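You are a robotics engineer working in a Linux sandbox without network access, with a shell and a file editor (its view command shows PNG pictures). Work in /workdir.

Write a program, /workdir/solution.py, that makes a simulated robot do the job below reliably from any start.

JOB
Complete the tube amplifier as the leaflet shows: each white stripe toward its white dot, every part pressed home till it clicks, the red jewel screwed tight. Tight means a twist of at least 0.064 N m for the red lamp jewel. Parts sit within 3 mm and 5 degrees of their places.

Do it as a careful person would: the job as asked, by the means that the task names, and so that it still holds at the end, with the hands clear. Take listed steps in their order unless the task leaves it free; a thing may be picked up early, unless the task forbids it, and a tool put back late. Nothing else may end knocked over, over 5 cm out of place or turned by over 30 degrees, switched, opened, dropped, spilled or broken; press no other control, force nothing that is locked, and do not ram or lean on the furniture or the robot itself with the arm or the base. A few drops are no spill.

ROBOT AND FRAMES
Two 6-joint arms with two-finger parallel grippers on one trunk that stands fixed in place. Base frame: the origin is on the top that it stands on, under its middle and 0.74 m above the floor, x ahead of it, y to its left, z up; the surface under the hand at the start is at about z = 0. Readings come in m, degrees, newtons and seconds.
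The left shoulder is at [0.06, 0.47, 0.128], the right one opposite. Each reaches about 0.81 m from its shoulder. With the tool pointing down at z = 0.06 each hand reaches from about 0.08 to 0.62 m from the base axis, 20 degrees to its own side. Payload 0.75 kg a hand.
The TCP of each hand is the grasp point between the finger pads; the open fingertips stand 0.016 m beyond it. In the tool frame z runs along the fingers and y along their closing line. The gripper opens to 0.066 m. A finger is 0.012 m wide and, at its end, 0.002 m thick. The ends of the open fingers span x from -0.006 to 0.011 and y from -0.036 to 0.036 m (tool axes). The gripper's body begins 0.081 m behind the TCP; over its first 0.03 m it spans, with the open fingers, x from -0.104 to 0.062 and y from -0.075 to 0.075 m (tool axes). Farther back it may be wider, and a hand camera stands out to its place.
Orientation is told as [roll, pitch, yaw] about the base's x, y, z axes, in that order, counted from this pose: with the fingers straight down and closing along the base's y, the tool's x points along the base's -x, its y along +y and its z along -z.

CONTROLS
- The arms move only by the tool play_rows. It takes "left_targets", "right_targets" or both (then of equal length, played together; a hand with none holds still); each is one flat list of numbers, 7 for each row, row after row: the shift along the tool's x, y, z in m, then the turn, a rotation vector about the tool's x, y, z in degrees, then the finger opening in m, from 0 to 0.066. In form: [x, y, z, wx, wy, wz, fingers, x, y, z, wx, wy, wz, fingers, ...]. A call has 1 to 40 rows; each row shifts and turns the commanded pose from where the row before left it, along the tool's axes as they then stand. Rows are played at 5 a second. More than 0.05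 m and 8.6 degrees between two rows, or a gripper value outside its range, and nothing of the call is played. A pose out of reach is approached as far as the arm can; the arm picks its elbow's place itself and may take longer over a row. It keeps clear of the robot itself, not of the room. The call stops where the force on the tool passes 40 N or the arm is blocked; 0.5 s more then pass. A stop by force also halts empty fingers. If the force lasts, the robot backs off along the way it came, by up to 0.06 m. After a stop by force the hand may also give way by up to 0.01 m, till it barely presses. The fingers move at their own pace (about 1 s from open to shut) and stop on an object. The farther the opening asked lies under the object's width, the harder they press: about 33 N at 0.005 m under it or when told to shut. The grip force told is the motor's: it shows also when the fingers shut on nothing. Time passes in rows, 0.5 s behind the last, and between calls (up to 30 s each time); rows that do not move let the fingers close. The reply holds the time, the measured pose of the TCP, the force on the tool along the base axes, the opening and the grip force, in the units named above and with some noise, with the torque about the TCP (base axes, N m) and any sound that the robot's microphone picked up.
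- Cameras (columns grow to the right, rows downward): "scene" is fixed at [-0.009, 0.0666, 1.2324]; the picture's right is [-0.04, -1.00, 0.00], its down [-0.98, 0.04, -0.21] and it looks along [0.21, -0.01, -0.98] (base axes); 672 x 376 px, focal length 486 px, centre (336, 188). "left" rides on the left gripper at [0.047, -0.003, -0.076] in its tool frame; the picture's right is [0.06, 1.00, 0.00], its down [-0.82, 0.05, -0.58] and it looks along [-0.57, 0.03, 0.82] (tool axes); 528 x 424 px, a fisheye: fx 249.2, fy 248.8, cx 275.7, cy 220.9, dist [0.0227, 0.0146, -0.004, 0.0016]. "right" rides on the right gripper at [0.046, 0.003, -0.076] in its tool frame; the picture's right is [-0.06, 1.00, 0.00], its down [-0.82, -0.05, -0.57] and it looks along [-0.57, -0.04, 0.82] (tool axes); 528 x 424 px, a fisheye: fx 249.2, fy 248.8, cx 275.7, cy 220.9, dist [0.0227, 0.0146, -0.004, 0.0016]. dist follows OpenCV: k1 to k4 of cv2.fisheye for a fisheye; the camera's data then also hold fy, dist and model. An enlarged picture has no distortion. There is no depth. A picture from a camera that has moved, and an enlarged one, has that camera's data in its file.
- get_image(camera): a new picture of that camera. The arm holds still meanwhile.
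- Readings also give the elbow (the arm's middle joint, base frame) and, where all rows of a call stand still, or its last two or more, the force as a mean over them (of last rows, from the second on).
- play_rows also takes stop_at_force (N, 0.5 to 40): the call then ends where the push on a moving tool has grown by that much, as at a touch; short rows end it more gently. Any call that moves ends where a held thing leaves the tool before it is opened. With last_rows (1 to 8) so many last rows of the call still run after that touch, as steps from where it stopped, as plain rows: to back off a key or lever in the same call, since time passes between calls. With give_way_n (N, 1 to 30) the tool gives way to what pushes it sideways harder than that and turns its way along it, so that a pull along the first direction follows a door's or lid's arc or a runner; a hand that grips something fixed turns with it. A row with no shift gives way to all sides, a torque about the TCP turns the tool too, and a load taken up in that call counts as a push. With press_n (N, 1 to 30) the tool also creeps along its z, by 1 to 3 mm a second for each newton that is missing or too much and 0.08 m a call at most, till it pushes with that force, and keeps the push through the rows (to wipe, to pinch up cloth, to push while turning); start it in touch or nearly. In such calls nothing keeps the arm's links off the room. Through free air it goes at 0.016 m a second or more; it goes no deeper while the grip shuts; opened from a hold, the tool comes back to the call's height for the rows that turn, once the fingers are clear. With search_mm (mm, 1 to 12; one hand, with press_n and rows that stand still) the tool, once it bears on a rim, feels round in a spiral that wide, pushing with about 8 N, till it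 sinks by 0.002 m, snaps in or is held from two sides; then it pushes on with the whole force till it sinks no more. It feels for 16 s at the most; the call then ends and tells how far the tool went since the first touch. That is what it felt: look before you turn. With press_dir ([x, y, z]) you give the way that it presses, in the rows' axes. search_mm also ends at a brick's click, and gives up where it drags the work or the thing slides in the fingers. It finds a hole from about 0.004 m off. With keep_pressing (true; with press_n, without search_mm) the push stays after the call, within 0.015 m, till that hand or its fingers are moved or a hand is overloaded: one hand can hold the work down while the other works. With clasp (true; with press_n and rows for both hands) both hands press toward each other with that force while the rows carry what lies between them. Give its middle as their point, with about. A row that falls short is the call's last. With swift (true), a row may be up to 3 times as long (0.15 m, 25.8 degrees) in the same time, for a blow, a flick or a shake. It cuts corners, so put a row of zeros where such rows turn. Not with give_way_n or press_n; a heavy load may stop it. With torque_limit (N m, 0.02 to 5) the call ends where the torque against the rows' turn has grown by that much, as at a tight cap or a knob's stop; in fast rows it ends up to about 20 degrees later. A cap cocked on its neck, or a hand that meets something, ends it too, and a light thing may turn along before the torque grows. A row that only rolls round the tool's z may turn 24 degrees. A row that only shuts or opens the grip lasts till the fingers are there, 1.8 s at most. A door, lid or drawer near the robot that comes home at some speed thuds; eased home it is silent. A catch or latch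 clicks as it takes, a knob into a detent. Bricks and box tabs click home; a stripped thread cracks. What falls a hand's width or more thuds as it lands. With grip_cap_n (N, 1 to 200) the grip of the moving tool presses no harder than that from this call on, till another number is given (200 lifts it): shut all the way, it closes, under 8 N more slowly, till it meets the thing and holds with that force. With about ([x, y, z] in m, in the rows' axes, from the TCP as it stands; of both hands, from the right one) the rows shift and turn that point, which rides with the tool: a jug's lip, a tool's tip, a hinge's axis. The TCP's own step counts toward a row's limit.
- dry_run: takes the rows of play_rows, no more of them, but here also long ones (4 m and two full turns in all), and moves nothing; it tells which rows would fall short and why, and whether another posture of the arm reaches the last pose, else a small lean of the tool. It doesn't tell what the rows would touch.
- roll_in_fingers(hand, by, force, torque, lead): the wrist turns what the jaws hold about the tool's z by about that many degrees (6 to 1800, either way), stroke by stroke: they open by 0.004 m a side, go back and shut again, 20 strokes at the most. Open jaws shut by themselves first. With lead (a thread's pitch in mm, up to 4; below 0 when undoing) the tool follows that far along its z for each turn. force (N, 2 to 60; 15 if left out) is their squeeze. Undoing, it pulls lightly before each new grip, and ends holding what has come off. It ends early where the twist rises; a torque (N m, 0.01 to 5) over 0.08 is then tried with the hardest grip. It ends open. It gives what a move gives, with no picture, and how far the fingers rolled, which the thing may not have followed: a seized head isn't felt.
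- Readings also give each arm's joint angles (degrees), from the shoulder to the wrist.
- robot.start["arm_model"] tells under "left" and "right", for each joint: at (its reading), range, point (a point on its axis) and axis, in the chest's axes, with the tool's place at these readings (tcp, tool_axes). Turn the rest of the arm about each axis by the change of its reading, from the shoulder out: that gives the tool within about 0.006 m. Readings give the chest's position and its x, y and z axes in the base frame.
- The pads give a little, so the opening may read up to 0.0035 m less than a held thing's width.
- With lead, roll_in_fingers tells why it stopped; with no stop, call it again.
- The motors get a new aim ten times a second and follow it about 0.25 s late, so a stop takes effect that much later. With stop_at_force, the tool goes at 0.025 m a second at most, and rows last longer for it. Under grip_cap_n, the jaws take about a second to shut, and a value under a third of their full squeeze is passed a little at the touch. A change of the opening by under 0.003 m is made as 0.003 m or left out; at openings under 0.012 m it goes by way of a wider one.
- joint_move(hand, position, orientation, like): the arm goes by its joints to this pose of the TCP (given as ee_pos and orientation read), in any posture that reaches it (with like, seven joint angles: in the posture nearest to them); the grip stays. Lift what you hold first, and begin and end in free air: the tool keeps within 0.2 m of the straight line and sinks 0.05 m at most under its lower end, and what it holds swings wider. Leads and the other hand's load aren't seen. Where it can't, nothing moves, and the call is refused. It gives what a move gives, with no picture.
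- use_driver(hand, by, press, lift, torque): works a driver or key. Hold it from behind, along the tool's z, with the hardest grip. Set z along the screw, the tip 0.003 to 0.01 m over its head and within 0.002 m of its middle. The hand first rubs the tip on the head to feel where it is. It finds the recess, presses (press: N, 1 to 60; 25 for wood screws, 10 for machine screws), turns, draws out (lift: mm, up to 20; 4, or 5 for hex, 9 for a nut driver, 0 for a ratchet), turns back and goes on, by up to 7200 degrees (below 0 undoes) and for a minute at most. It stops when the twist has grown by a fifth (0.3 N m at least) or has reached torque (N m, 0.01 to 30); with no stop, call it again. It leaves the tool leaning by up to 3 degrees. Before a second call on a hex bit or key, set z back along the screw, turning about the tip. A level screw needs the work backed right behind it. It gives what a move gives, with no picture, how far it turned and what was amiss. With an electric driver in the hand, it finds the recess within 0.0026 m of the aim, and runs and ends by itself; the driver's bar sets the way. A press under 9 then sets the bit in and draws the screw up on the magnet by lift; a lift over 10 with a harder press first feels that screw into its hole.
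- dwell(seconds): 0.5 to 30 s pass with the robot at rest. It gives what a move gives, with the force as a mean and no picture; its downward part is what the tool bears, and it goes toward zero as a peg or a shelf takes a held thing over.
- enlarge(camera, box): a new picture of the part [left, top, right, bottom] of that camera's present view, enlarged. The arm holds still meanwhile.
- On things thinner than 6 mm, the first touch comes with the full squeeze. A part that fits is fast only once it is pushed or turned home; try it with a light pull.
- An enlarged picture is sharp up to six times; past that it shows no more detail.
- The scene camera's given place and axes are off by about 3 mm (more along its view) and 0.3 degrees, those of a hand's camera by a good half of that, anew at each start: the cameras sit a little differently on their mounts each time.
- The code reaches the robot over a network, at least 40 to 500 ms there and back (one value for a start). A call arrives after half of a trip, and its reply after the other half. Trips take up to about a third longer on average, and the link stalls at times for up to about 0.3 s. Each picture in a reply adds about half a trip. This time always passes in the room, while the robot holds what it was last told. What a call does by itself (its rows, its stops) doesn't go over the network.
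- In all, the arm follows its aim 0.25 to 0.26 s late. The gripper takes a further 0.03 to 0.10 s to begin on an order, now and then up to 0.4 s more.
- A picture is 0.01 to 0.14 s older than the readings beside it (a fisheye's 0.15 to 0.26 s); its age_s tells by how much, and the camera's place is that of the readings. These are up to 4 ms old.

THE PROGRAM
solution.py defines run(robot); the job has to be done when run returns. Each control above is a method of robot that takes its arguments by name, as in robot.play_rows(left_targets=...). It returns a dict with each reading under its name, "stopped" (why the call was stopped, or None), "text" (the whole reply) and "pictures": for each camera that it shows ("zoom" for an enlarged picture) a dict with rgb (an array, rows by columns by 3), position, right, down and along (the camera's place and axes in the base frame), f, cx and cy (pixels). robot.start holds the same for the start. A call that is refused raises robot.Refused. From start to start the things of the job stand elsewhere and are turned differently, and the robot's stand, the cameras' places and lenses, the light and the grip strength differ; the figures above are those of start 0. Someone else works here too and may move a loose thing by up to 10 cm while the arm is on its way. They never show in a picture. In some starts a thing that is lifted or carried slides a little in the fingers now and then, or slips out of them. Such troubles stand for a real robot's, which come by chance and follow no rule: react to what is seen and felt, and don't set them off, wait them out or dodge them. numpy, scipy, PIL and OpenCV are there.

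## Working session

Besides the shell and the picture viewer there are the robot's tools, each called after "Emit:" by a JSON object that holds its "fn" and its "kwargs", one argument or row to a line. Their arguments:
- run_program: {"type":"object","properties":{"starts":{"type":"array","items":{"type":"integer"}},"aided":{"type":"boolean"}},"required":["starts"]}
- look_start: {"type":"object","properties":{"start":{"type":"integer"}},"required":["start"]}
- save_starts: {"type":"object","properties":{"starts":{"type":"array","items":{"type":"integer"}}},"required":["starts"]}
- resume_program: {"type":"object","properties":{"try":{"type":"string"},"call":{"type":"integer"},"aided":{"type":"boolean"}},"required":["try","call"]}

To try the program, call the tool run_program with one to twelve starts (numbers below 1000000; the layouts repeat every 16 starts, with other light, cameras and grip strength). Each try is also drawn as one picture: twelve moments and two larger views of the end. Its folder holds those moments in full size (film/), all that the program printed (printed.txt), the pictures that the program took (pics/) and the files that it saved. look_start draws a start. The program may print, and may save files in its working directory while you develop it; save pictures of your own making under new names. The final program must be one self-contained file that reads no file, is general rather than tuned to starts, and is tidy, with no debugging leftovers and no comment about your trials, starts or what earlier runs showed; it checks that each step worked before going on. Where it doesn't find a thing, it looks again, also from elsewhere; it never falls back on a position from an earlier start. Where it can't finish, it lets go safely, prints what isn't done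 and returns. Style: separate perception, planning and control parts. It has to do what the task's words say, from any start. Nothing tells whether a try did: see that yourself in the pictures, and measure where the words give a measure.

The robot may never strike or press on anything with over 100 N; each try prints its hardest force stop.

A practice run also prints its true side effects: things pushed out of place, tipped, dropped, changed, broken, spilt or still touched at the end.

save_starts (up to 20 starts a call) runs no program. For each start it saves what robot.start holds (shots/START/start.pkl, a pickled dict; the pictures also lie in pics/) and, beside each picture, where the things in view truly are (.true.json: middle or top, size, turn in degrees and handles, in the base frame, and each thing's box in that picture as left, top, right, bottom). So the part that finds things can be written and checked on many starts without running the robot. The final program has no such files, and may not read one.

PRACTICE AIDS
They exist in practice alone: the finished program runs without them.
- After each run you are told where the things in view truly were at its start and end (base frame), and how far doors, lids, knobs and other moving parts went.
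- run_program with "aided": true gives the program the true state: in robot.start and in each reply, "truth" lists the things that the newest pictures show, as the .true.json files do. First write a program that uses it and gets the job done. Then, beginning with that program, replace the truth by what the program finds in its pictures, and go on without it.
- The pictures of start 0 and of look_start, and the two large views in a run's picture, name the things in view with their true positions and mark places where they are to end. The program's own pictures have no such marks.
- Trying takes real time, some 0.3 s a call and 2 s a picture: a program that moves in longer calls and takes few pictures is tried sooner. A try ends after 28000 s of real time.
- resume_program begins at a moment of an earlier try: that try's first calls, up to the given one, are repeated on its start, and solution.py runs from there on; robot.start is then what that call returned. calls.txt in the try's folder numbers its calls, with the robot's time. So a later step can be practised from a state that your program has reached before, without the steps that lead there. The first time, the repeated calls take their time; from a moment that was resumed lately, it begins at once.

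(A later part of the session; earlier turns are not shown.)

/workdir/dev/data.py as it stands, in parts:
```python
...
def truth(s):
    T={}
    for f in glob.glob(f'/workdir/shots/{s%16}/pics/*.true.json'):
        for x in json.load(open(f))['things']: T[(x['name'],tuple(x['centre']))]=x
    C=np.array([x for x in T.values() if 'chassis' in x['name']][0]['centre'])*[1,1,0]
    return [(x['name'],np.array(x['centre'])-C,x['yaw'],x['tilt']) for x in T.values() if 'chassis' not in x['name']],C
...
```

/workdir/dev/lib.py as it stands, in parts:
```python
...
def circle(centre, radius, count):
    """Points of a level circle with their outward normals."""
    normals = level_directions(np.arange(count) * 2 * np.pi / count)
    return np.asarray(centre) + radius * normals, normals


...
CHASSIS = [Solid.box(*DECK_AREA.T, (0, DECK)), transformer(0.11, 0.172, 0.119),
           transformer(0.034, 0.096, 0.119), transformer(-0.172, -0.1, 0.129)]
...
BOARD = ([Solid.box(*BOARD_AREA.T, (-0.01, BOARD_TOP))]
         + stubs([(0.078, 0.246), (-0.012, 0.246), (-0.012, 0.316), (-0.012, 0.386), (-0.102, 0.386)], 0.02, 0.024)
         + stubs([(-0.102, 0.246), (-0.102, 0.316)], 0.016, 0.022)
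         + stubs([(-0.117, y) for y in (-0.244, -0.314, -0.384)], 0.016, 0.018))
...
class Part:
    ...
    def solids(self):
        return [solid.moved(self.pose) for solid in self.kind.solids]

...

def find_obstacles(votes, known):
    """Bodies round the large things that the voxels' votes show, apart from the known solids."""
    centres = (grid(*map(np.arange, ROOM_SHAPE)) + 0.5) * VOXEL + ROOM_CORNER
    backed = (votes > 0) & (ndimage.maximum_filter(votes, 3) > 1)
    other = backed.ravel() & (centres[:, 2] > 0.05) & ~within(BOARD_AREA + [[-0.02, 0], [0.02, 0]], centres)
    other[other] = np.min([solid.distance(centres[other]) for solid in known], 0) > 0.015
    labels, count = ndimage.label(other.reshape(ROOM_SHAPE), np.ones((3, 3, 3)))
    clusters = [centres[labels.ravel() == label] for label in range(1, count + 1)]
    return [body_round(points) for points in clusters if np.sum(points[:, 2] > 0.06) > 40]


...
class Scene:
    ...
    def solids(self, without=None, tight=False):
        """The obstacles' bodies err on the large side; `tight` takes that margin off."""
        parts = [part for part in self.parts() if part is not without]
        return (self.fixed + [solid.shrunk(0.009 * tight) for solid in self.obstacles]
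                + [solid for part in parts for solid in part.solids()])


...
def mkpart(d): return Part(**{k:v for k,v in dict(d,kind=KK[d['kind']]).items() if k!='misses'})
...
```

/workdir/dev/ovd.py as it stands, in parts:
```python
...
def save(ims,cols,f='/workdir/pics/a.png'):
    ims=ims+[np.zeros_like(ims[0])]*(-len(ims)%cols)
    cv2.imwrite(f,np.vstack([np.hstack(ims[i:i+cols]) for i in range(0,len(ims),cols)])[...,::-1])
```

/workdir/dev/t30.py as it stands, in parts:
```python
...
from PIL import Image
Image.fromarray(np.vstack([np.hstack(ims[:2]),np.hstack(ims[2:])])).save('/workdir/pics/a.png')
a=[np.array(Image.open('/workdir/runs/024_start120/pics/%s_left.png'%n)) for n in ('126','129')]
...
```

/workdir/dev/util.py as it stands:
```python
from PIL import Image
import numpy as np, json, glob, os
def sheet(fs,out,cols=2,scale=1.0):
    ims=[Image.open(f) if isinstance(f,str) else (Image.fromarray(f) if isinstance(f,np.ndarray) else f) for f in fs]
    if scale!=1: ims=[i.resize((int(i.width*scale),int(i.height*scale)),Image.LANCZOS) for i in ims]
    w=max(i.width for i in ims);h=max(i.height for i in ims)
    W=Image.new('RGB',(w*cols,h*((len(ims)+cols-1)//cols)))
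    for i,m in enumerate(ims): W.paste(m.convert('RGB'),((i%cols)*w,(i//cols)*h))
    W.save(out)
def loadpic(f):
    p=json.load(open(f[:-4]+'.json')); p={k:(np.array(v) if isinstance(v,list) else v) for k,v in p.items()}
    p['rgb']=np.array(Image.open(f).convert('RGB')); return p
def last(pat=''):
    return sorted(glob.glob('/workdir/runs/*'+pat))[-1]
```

```bash
cd /workdir/dev; cat > t31.py <<'E'
from data import *
from PIL import Image
runs=sys.argv[1:]; ims=[]
for r in runs:
    f=sorted(glob.glob(f'/workdir/runs/{r}/st/*.pkl'),key=lambda f:int(f.split('/')[-1][:-4]))[0]
    D=pickle.load(open(f,'rb')); res=0.0022
    im=np.full((int(.8/res),int(1.4/res),3),60,np.uint8)
    px=lambda p:np.stack([(0.7-p[...,1])/res,(0.42-p[...,0])/res],-1).astype(np.int32)
    def draw(c,col): cv2.polylines(im,[cv2.convexHull(px(c))],True,col,1)
    for s in CHASSIS+BOARD: draw(s.corners,(150,150,150))
    for c,p in D['obstacles']:
        draw(c,(255,80,80)); 
        print(r,'obst',c.min(0).round(3),c.max(0).round(3),len(c))
    for d in D['loose']:
        for s in mkpart(d).solids(): draw(s.corners,(0,255,0))
    for n,c,*_ in truth(int(r.split('start')[1]))[0]: cv2.circle(im,tuple(px(c).tolist()),3,(255,255,0),-1)
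    cv2.putText(im,r,(5,15),0,.5,(255,255,255)); ims.append(im)
if len(ims)%2: ims.append(ims[0]*0)
Image.fromarray(np.vstack([np.hstack(ims[i:i+2]) for i in range(0,len(ims),2)])).save('/workdir/pics/a.png')
E
python3 t31.py 024_start124 024_start122 024_start112 024_start119
```

```text
024_start124 obst [-0.085  0.445  0.   ] [0.115 0.625 0.125] 872
024_start124 obst [-0.055 -0.615  0.   ] [ 0.265 -0.155  0.185] 3306
024_start122 obst [-0.095  0.435  0.   ] [0.115 0.615 0.125] 1080
024_start122 obst [-0.055 -0.635  0.   ] [ 0.255 -0.185  0.195] 3256
024_start122 obst [0.155 0.705 0.   ] [0.215 0.745 0.115] 118
024_start112 obst [-0.095  0.435  0.   ] [0.125 0.615 0.125] 1052
024_start112 obst [-0.045 -0.615  0.   ] [ 0.135 -0.465  0.135] 1332
024_start112 obst [ 0.161 -0.592 -0.002] [ 0.363 -0.149  0.332] 16
024_start119 obst [-0.085  0.425  0.   ] [0.085 0.605 0.125] 696
024_start119 obst [-0.045 -0.625  0.   ] [ 0.145 -0.445  0.135] 1374
024_start119 obst [ 0.147 -0.601 -0.002] [ 0.355 -0.138  0.332] 16
```

View /workdir/pics/a.png

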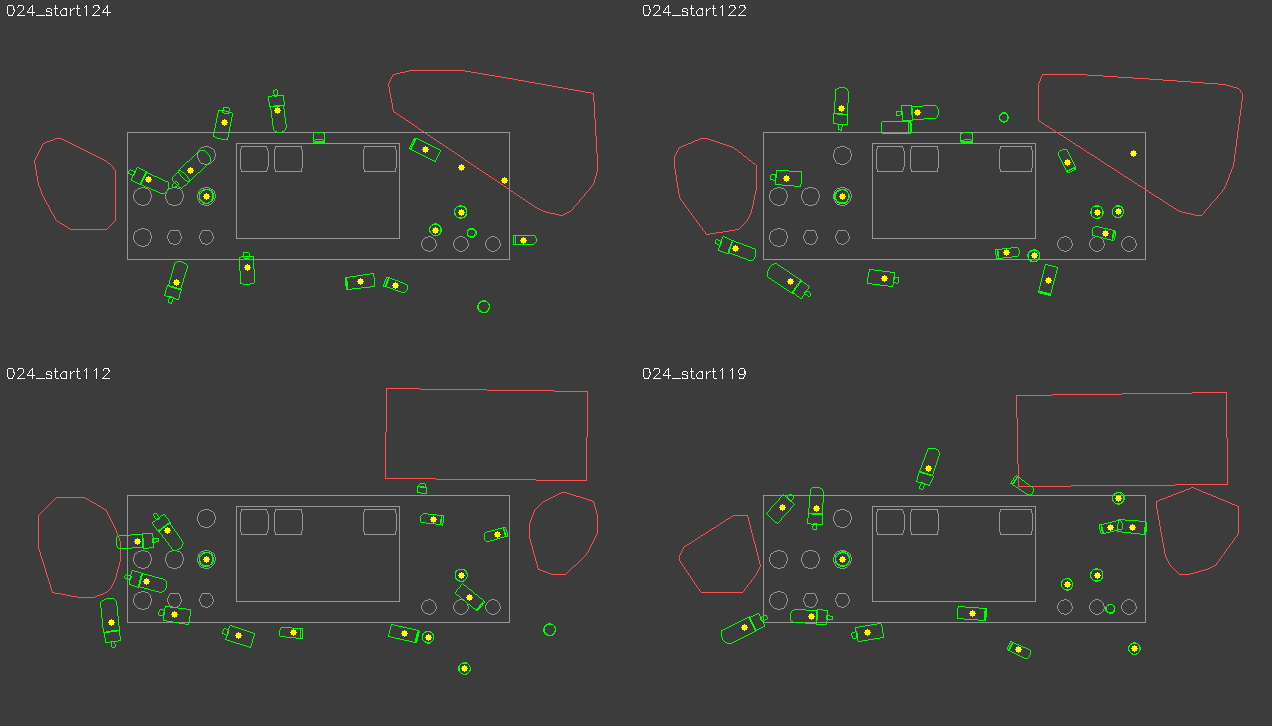

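```bash
cd /workdir; wc -l src/*.py; cat dev/cfg.txt; ls runs | tail -20
```

```text
    30 src/s0_head.py
   188 src/s1_geometry.py
   127 src/s2_job.py
   133 src/s3_kinematics.py
   105 src/s3b_body.py
   186 src/s4_view.py
   246 src/s5_parts.py
   210 src/s5b_search.py
    64 src/s5c_obstacles.py
   424 src/s6_plan.py
   304 src/s7_arm.py
   188 src/s8_observe.py
   398 src/s9_steps.py
  2603 total
{'fails':12,'att':6}
019_start101
019_start105
019_start6
019_start7
020_start12
021_start12
022_start1
022_start2
022_start3
022_start4
023_start1
023_start2
023_start4
023_start5
024_start112
024_start118
024_start119
024_start120
024_start122
024_start124
```

```bash
cd /workdir; cat src/s0_head.py src/s1_geometry.py src/s2_job.py src/s5c_obstacles.py
```

```text
"""Assemble the tube amplifier with two arms.

The file has four parts: the description of the job, perception, planning and control.
Places are given in the chassis frame: its origin is on the table under the middle of the
chassis, x points from the knobs to the transformers, y to the left and z up. Lengths are
in metres, joint angles in degrees and all other angles in radians.
"""
import re
from collections import Counter
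from contextlib import suppress
from copy import copy
from dataclasses import dataclass, field, replace
from functools import cache, cached_property, lru_cache, partial

import cv2
import numpy as np
from scipy import ndimage
from scipy.linalg import block_diag
from scipy.optimize import least_squares
from scipy.sparse.csgraph import dijkstra
from scipy.spatial import ConvexHull
from scipy.spatial.transform import Rotation

cv2.setNumThreads(1)


class Failed(Exception):
    """A step did not work; the message tells why."""


# ======================================================================================
# Geometry. Poses are 4 x 4 matrices; most helpers also take whole stacks of them.
# ======================================================================================

X_AXIS, Y_AXIS, UP = np.eye(3)
TOOL_DOWN = np.diag([-1.0, 1.0, -1.0])
MM = 0.001
rad = np.radians


def rot_about(axis, angle):
    i, j = (axis + 1) % 3, (axis + 2) % 3
    turn = np.zeros((*np.shape(angle), 3, 3))
    turn[..., axis, axis] = 1
    turn[..., i, i] = turn[..., j, j] = np.cos(angle)
    turn[..., j, i] = np.sin(angle)
    turn[..., i, j] = -turn[..., j, i]
    return turn


rot_x, rot_y, rot_z = (partial(rot_about, axis) for axis in range(3))


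def rot(vector):
    return Rotation.from_rotvec(np.array(vector, float)).as_matrix()


def rot_vector(matrix):
    return Rotation.from_matrix(matrix).as_rotvec()


def turned(rotation, vector):
    return (rotation @ np.asarray(vector, float)[..., None])[..., 0]


def frame(rotation=np.eye(3), position=(0, 0, 0)):
    position = np.asarray(position, float)
    pose = np.zeros((*np.broadcast_shapes(rotation.shape[:-2], position.shape[:-1]), 4, 4))
    pose[..., :3, :3], pose[..., :3, 3], pose[..., 3, 3] = rotation, position, 1
    return pose


def place(pose):
    return pose[..., :3, 3]


def axes(pose):
    return pose[..., :3, :3]


def pointing(pose):
    return pose[..., :3, 2]


def inverse(pose):
    back = np.swapaxes(axes(pose), -1, -2)
    return frame(back, -turned(back, place(pose)))


def transform(pose, points):
    """One point or a list of points, carried by one pose or by each of a stack."""
    points = np.asarray(points, float)
    if points.ndim == 1:
        return axes(pose) @ points + place(pose)
    return points @ np.swapaxes(axes(pose), -1, -2) + place(pose)[..., None, :]


def shifted(pose, shift):
    return frame(axes(pose), place(pose) + shift)


def backed_off(pose, distance):
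    return shifted(pose, -distance * pointing(pose))


def nudged(pose, step, about):
    """The pose turned by step[:3] about a point and shifted by step[3:]."""
    turn = rot(step[:3])
    return frame(turn @ axes(pose), turn @ (place(pose) - about) + about + step[3:])


def length(vector):
    return np.linalg.norm(vector, axis=-1)


def dot(a, b):
    return np.sum(a * b, -1)


def unit(vector):
    return vector / (length(vector)[..., None] + 1e-12)


def wrap(angle):
    return (angle + np.pi) % (2 * np.pi) - np.pi


def angle_between(a, b):
    return np.arccos(np.clip(dot(unit(a), unit(b)), -1, 1))


def axes_from(z_axis, x_hint):
    """Right-handed axes with the given z and an x as near to the hint as can be."""
    z = unit(np.asarray(z_axis, float))
    y = unit(np.cross(z, x_hint + np.array([1e-6, 2e-6, 3e-6])))
    return np.stack([np.cross(y, z), y, np.broadcast_to(z, y.shape)], -1)


def pose_gap(a, b):
    """Distance and angle between two poses."""
    cosine = (np.sum(axes(a) * axes(b), (-1, -2)) - 1) / 2
    return length(place(a) - place(b)), np.arccos(np.clip(cosine, -1, 1))


def straight_line(start, end, step, turn_step=rad(6)):
    """Poses from after the start up to the end, evenly spaced."""
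    shift, turn = place(end) - place(start), rot_vector(axes(start).T @ axes(end))
    count = max(1, int(np.ceil(max(length(shift) / step, length(turn) / turn_step))))
    share = np.arange(1, count + 1)[:, None] / count
    return frame(axes(start) @ rot(turn * share), place(start) + shift * share)


def level_directions(angles):
    return np.stack([np.cos(angles), np.sin(angles), np.zeros(np.shape(angles))], -1)


def circle(centre, radius, count):
    """Points of a level circle with their outward normals."""
    normals = level_directions(np.arange(count) * 2 * np.pi / count)
    return np.asarray(centre) + radius * normals, normals


def grid(*values):
    """Every combination of the given values, one in each row."""
    return np.stack(np.meshgrid(*values, indexing="ij"), -1).reshape(-1, len(values))


class Solid:
    """A convex body, given by its corners."""

    def __init__(self, corners, planes=None):
        self.corners = np.asarray(corners, float)
        self.planes = np.unique(ConvexHull(self.corners).equations.round(7), axis=0) if planes is None else planes
        self.low, self.high = self.corners.min(0), self.corners.max(0)

    @staticmethod
    def box(xs, ys, zs):
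        return Solid(grid(xs, ys, zs))

    @staticmethod
    def turned_on_lathe(profile, at=(0, 0), sides=16):
        """The body round an upright axis with the given (height, radius) corners."""
        return Solid(np.concatenate([circle((*at, z), r, sides)[0] for z, r in profile]))

    @staticmethod
    def around(points):
        """A body with 26 faces that holds all the points."""
        normals = unit(np.delete(grid(*[(-1, 0, 1)] * 3), 13, 0))
        return Solid(points, np.c_[normals, -(points @ normals.T).max(0)])

    def moved(self, pose):
        normals = self.planes[:, :3] @ axes(pose).T
        return Solid(transform(pose, self.corners), np.c_[normals, self.planes[:, 3] - normals @ place(pose)])

    def shrunk(self, margin):
        return Solid(self.corners, self.planes + [0, 0, 0, margin])

    def distance(self, points):
        """A lower bound of the points' distance; negative inside."""
        return (self.planes[:, :3] @ points.T + self.planes[:, 3:]).max(0)

    def hides(self, points, eye, margin=0.0):
        """Which points cannot be seen from the eye for this body, grown by the margin."""
        near = self.planes[:, :3] @ points.T + self.planes[:, 3:] - margin
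        far = (self.planes[:, :3] @ eye + self.planes[:, 3] - margin)[:, None]
        crossing = near / np.where(near == far, 1e-12, near - far)
        enters = np.where(near > 0, np.where(far > 0, 2, crossing), 0).max(0)
        leaves = np.where((near <= 0) & (far > 0), crossing, 1).min(0)
        return enters < leaves


def hidden(solids, points, eye, margin=0.0):
    out = np.zeros(len(points), bool)
    for solid in solids:
        out |= solid.hides(points, eye, margin)
    return out


# ======================================================================================
# The job: the kit and its parts, measured on the things themselves
# ======================================================================================

BOARD_TOP, DECK = 0.009, 0.057
BOARD_AREA, DECK_AREA = np.array([[-0.152, -0.42], [0.128, 0.42]]), np.array([[-0.105, -0.18], [0.105, 0.18]])
DECK_MIDDLE = np.array([0.0, 0.0, DECK])
CAPACITOR_SOCKETS = [(0.07, y) for y in (-0.011, -0.065)]
OCTAL_SOCKETS = [(-0.004, y) for y in (0.143, 0.077, 0.011, -0.055, -0.136)]
NOVAL_SOCKETS = [(-0.069, y) for y in (0.149, 0.095, 0.041)]
KNOB_SHAFTS = [(-0.066, y) for y in (-0.013, -0.059, -0.105)]
LAMP_POST = (-0.072, -0.157)
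CAPACITOR_TOP, OCTAL_TOP, NOVAL_TOP = DECK + 0.012, DECK + 0.0127, DECK + 0.007
SHAFT_TOP, POST_TOP = DECK + 0.015, DECK + 0.0125
WHITE_DOTS = ([(-0.025, y) for _, y in OCTAL_SOCKETS] + [(-0.088, y) for _, y in NOVAL_SOCKETS]
              + [(-0.084, y) for _, y in KNOB_SHAFTS])


def transformer(right, left, top):
    return Solid(np.r_[grid((0.055, 0.085), (right, left), (DECK, top)),
                       grid((0.042, 0.098), (right + 0.003, left - 0.003), (DECK, top - 0.008))])


def stubs(places, radius, top):
    return [Solid.turned_on_lathe([(0, radius), (top, radius)], at, sides=12) for at in places]


CHASSIS = [Solid.box(*DECK_AREA.T, (0, DECK)), transformer(0.11, 0.172, 0.119),
           transformer(0.034, 0.096, 0.119), transformer(-0.172, -0.1, 0.129)]
FITTINGS = (stubs(CAPACITOR_SOCKETS + OCTAL_SOCKETS, 0.016, OCTAL_TOP) + stubs(NOVAL_SOCKETS, 0.0115, NOVAL_TOP)
            + stubs(KNOB_SHAFTS, 0.003, SHAFT_TOP) + stubs([LAMP_POST], 0.005, POST_TOP))
BOARD = ([Solid.box(*BOARD_AREA.T, (-0.01, BOARD_TOP))]
         + stubs([(0.078, 0.246), (-0.012, 0.246), (-0.012, 0.316), (-0.012, 0.386), (-0.102, 0.386)], 0.02, 0.024)
         + stubs([(-0.102, 0.246), (-0.102, 0.316)], 0.016, 0.022)
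         + stubs([(-0.117, y) for y in (-0.244, -0.314, -0.384)], 0.016, 0.018))


def within(area, points):
    return np.all((points[..., :2] > area[0]) & (points[..., :2] < area[1]), -1)


def ground_height(points):
    """The height of the table, the board or the deck under the points."""
    return np.where(within(DECK_AREA, points), DECK, within(BOARD_AREA, points) * BOARD_TOP)


class Kind:
    """A kind of part: a body round its z axis, with z = 0 at the end that goes in first.

    Sizes are given in millimetres as (height, radius) pairs. `opaque` and `glass` are lists of
    convex outlines; `rims` are the circles that show as edges; `tints` name the colours of some
    stretches of the surface; `stripe` runs along the side that faces the part's x axis. The
    fingers may hold it between the two heights `holds`, where it is `width` wide.
    """

    def __init__(self, name, opaque, glass=(), *, rims, tints, holds, width, stripe=None, stands=False):
        self.name, self.holds, self.width, self.stands = name, np.array(holds) * MM, width * MM, stands
        self.outlines = [np.array(o) * MM for o in (*opaque, *glass)]
        self.solids = [Solid.turned_on_lathe(o, sides=24) for o in self.outlines]
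        self.opaque, self.domed = self.solids[:len(opaque)], bool(glass)
        self.rims = np.array(rims) * MM
        self.tints = {tint: np.array(stretch) * MM for tint, stretch in tints.items()}
        self.stripe = None if stripe is None else np.array(stripe) * MM
        self.height, self.radius = np.concatenate(self.outlines).max(0)
        self.middle, self.short = UP * self.height / 2, self.height < 0.03


OCTAL_BASE, OCTAL_STRIPE = [[(0, 2.8), (1.2, 4), (13, 4)], [(13, 16), (35, 16)]], [(14, 16.2), (33, 16.2)]
CAPACITOR = Kind("blue capacitor", [[(0, 5.1), (1, 6), (11, 6)], [(11, 16), (67, 16)]],
                 rims=[(0, 5.1), (11, 16), (18, 16.2), (20, 16.2), (58, 16.2), (60, 16.2), (67, 16), (67.2, 13.3)],
                 tints={"blue": [(23, 16), (55, 16)]}, holds=(19, 54), width=32)
POWER_TUBE = Kind("black power tube", OCTAL_BASE, [[(35, 14.5), (85, 14.5), (89, 13), (91.3, 10), (93, 4)]],
                  rims=[(13, 16), (35, 16), (45, 13.2), (77.5, 13.2)],
                  tints={"black": [(15, 16), (33, 16)]}, holds=(42, 76), width=29, stripe=OCTAL_STRIPE)
RECTIFIER = Kind("brown rectifier", OCTAL_BASE, [[(35, 17.5), (98, 17.5), (102.5, 15.6), (105.3, 12), (107, 5)]],
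                 rims=[(13, 16), (35, 16), (47, 16), (88.5, 16)],
                 tints={"brown": [(15, 16), (33, 16)]}, holds=(43, 88), width=35, stripe=OCTAL_STRIPE)
SMALL_TUBE = Kind("small tube", [[(6.2, 10.3), (10.2, 10.3)]],
                  [[(10.2, 10.3), (50.5, 10.3), (53.5, 9), (55.3, 6.5), (56.5, 3)]],
                  rims=[(6.2, 10.2), (10.2, 10.2), (17.5, 8.8), (44, 8.8)],
                  tints={"dusky": [(20, 3), (42, 3)], "cream": [(7.2, 10.3), (9.2, 10.3)]},
                  holds=(12, 42), width=20.6, stripe=[(11, 10.6), (28, 10.6)])
SHIELD = Kind("tube shield", [[(0, 13.5), (59.8, 13.5)], [(59.8, 13), (62, 13)]],
              rims=[(0, 13.5), (0, 11.5), (59.9, 13.2), (62, 13), (62, 5.9)],
              tints={"grey": [(4, 13.5), (58, 13.5), (62, 13), (62, 7)]}, holds=(8, 50), width=27, stands=True)
KNOB = Kind("pointer knob", [[(0, 12.9), (15.6, 12.9)], [(15.6, 12.05), (18.9, 12.05)]],
            rims=[(0, 12.9), (0, 3.5), (15.6, 12.9), (18.9, 12.05)],
            tints={"black": [(0, 6), (0, 12.9), (15.6, 12.9), (18.9, 12.05), (18.9, 4)]},
            holds=(9.5, 9.5), width=25.8, stripe=[(19.3, 12), (19.3, 2)], stands=True)
JEWEL = Kind("red jewel", [[(0, 10.2), (13, 10.2)], [(13, 8.5), (15.8, 8), (18.2, 6.6), (20.1, 4.6), (21.3, 2)]],
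             rims=[(0, 10.2), (0, 6), (13, 10.2), (13, 8.5)], tints={"red": [(14, 8.5), (18.2, 6.6), (21.3, 2)]},
             holds=(9.5, 9.5), width=20.2, stands=True)


@dataclass(eq=False)
class Seat:
    """Where a part is at home. On its way down it may be caught from `entry` over home on, and it is
    surely in at `deep`. It is tried up to `play` to the side, and pushed in the grip with up to `push`
    newtons."""
    name: str
    kind: Kind
    pose: np.ndarray
    entry: float
    deep: float
    play: float
    push: float


def seats(kind, places, above_deck, entry, deep=3.5, play=1.8, push=34):
    """Seats from sizes in millimetres. Every white dot lies on the -x side of its seat."""
    return [Seat(f"{kind.name} {number}" if len(places) > 1 else kind.name, kind,
                 frame(rot_z(np.pi), (x, y, DECK + above_deck * MM)), entry * MM, deep * MM, play * MM, push)
            for number, (x, y) in enumerate(places, 1)]


# In the leaflet's order.
SEATS = (seats(CAPACITOR, CAPACITOR_SOCKETS, 0.8, entry=11.2, deep=9.3)
         + seats(POWER_TUBE, OCTAL_SOCKETS[:4], -0.7, entry=13.4)
         + seats(RECTIFIER, OCTAL_SOCKETS[4:], -0.7, entry=13.4)
         + seats(SMALL_TUBE, NOVAL_SOCKETS, 1.7, entry=6.8)
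         + seats(SHIELD, NOVAL_SOCKETS, 0.0, entry=58, deep=40, play=1.2, push=0)
         + seats(KNOB, KNOB_SHAFTS, -0.6, entry=15.5, push=24)
         + seats(JEWEL, [LAMP_POST], 0.0, entry=12.5, deep=6, push=0))
KIT = Counter(seat.kind for seat in SEATS)
JEWEL_TWIST = 0.064


# ======================================================================================
# Perception: whatever else stands on the table
# ======================================================================================

def stereo_points(first, second):
    """Surface points from two wide views that were taken side by side."""
    baseline = second.eye - first.eye
    across = unit(baseline)
    ahead = first.rays(first.size * [0.5, 0.3])
    down = unit(np.cross(ahead, across))
    camera, focal = np.stack([across, down, np.cross(across, down)], 1), 220.0
    flat = np.stack(np.meshgrid(np.arange(-300, 230), np.arange(-110, 130), [focal]), -1)[:, :, 0] / focal
    rays = flat @ camera.T
    pixels = [view.project(view.eye + rays) for view in (first, second)]
    images = [sample(view.rgb, at) for view, at in zip((first, second), pixels)]
    matcher = cv2.StereoSGBM_create(minDisparity=0, numDisparities=80, blockSize=5, P1=400, P2=2400,
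                                    uniquenessRatio=15, speckleWindowSize=150, speckleRange=1, disp12MaxDiff=1)
    disparity = matcher.compute(*images) / 16
    texture = cv2.blur(np.abs(cv2.Sobel(cv2.blur(images[0][..., 1], (3, 3)), cv2.CV_32F, 1, 0)), (7, 7))
    usable = (disparity > 1) & (texture > 7) & first.shows(pixels[0]) & second.shows(pixels[1])
    spans = rays[usable] * (focal * length(baseline) / disparity[usable])[:, None]
    return first.eye + spans[length(spans) < 0.5]


VOXEL, ROOM_CORNER, ROOM_SHAPE = 0.01, np.array([-0.36, -0.75, 0.0]), (80, 150, 24)


def filled_voxels(first, second):
    """Which voxels of the room hold a surface, as one pair of views tells."""
    cells = np.floor((stereo_points(first, second) - ROOM_CORNER) / VOXEL).astype(int)
    counts = np.zeros(ROOM_SHAPE, np.int32)
    np.add.at(counts, tuple(cells[np.all((cells >= 0) & (cells < ROOM_SHAPE), 1)].T), 1)
    return counts >= 4


def body_round(points):
    """A convex body for a thing that stands on the table. A flat one is a leaning panel like the
    leaflet, which reaches higher than the cameras saw."""
    flat = points
    for tolerance in (0.03, 0.015, 0.015):
        middle = flat.mean(0)
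        normal = np.linalg.svd(flat - middle, full_matrices=False)[2][2]
        flat = points[np.abs((points - middle) @ normal) < tolerance]
    if len(flat) < 0.85 * len(points) or abs(normal[2]) > 0.7:
        return Solid.around(np.r_[points, points * [1, 1, 0]])
    across = unit(np.cross(normal, UP))
    lean, sides = np.cross(across, normal), (flat - middle) @ across
    corners = np.array([middle + across * side + lean * (height - middle[2]) / lean[2] + normal * thickness
                        for side in (sides.min() - VOXEL / 2, sides.max() + VOXEL / 2)
                        for height in (0.0, 0.33) for thickness in (-0.003, 0.003)])
    return Solid(np.r_[corners, corners * [1, 1, 0]])


def find_obstacles(votes, known):
    """Bodies round the large things that the voxels' votes show, apart from the known solids."""
    centres = (grid(*map(np.arange, ROOM_SHAPE)) + 0.5) * VOXEL + ROOM_CORNER
    backed = (votes > 0) & (ndimage.maximum_filter(votes, 3) > 1)
    other = backed.ravel() & (centres[:, 2] > 0.05) & ~within(BOARD_AREA + [[-0.02, 0], [0.02, 0]], centres)
    other[other] = np.min([solid.distance(centres[other]) for solid in known], 0) > 0.015
    labels, count = ndimage.label(other.reshape(ROOM_SHAPE), np.ones((3, 3, 3)))
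    clusters = [centres[labels.ravel() == label] for label in range(1, count + 1)]
    return [body_round(points) for points in clusters if np.sum(points[:, 2] > 0.06) > 40]
```

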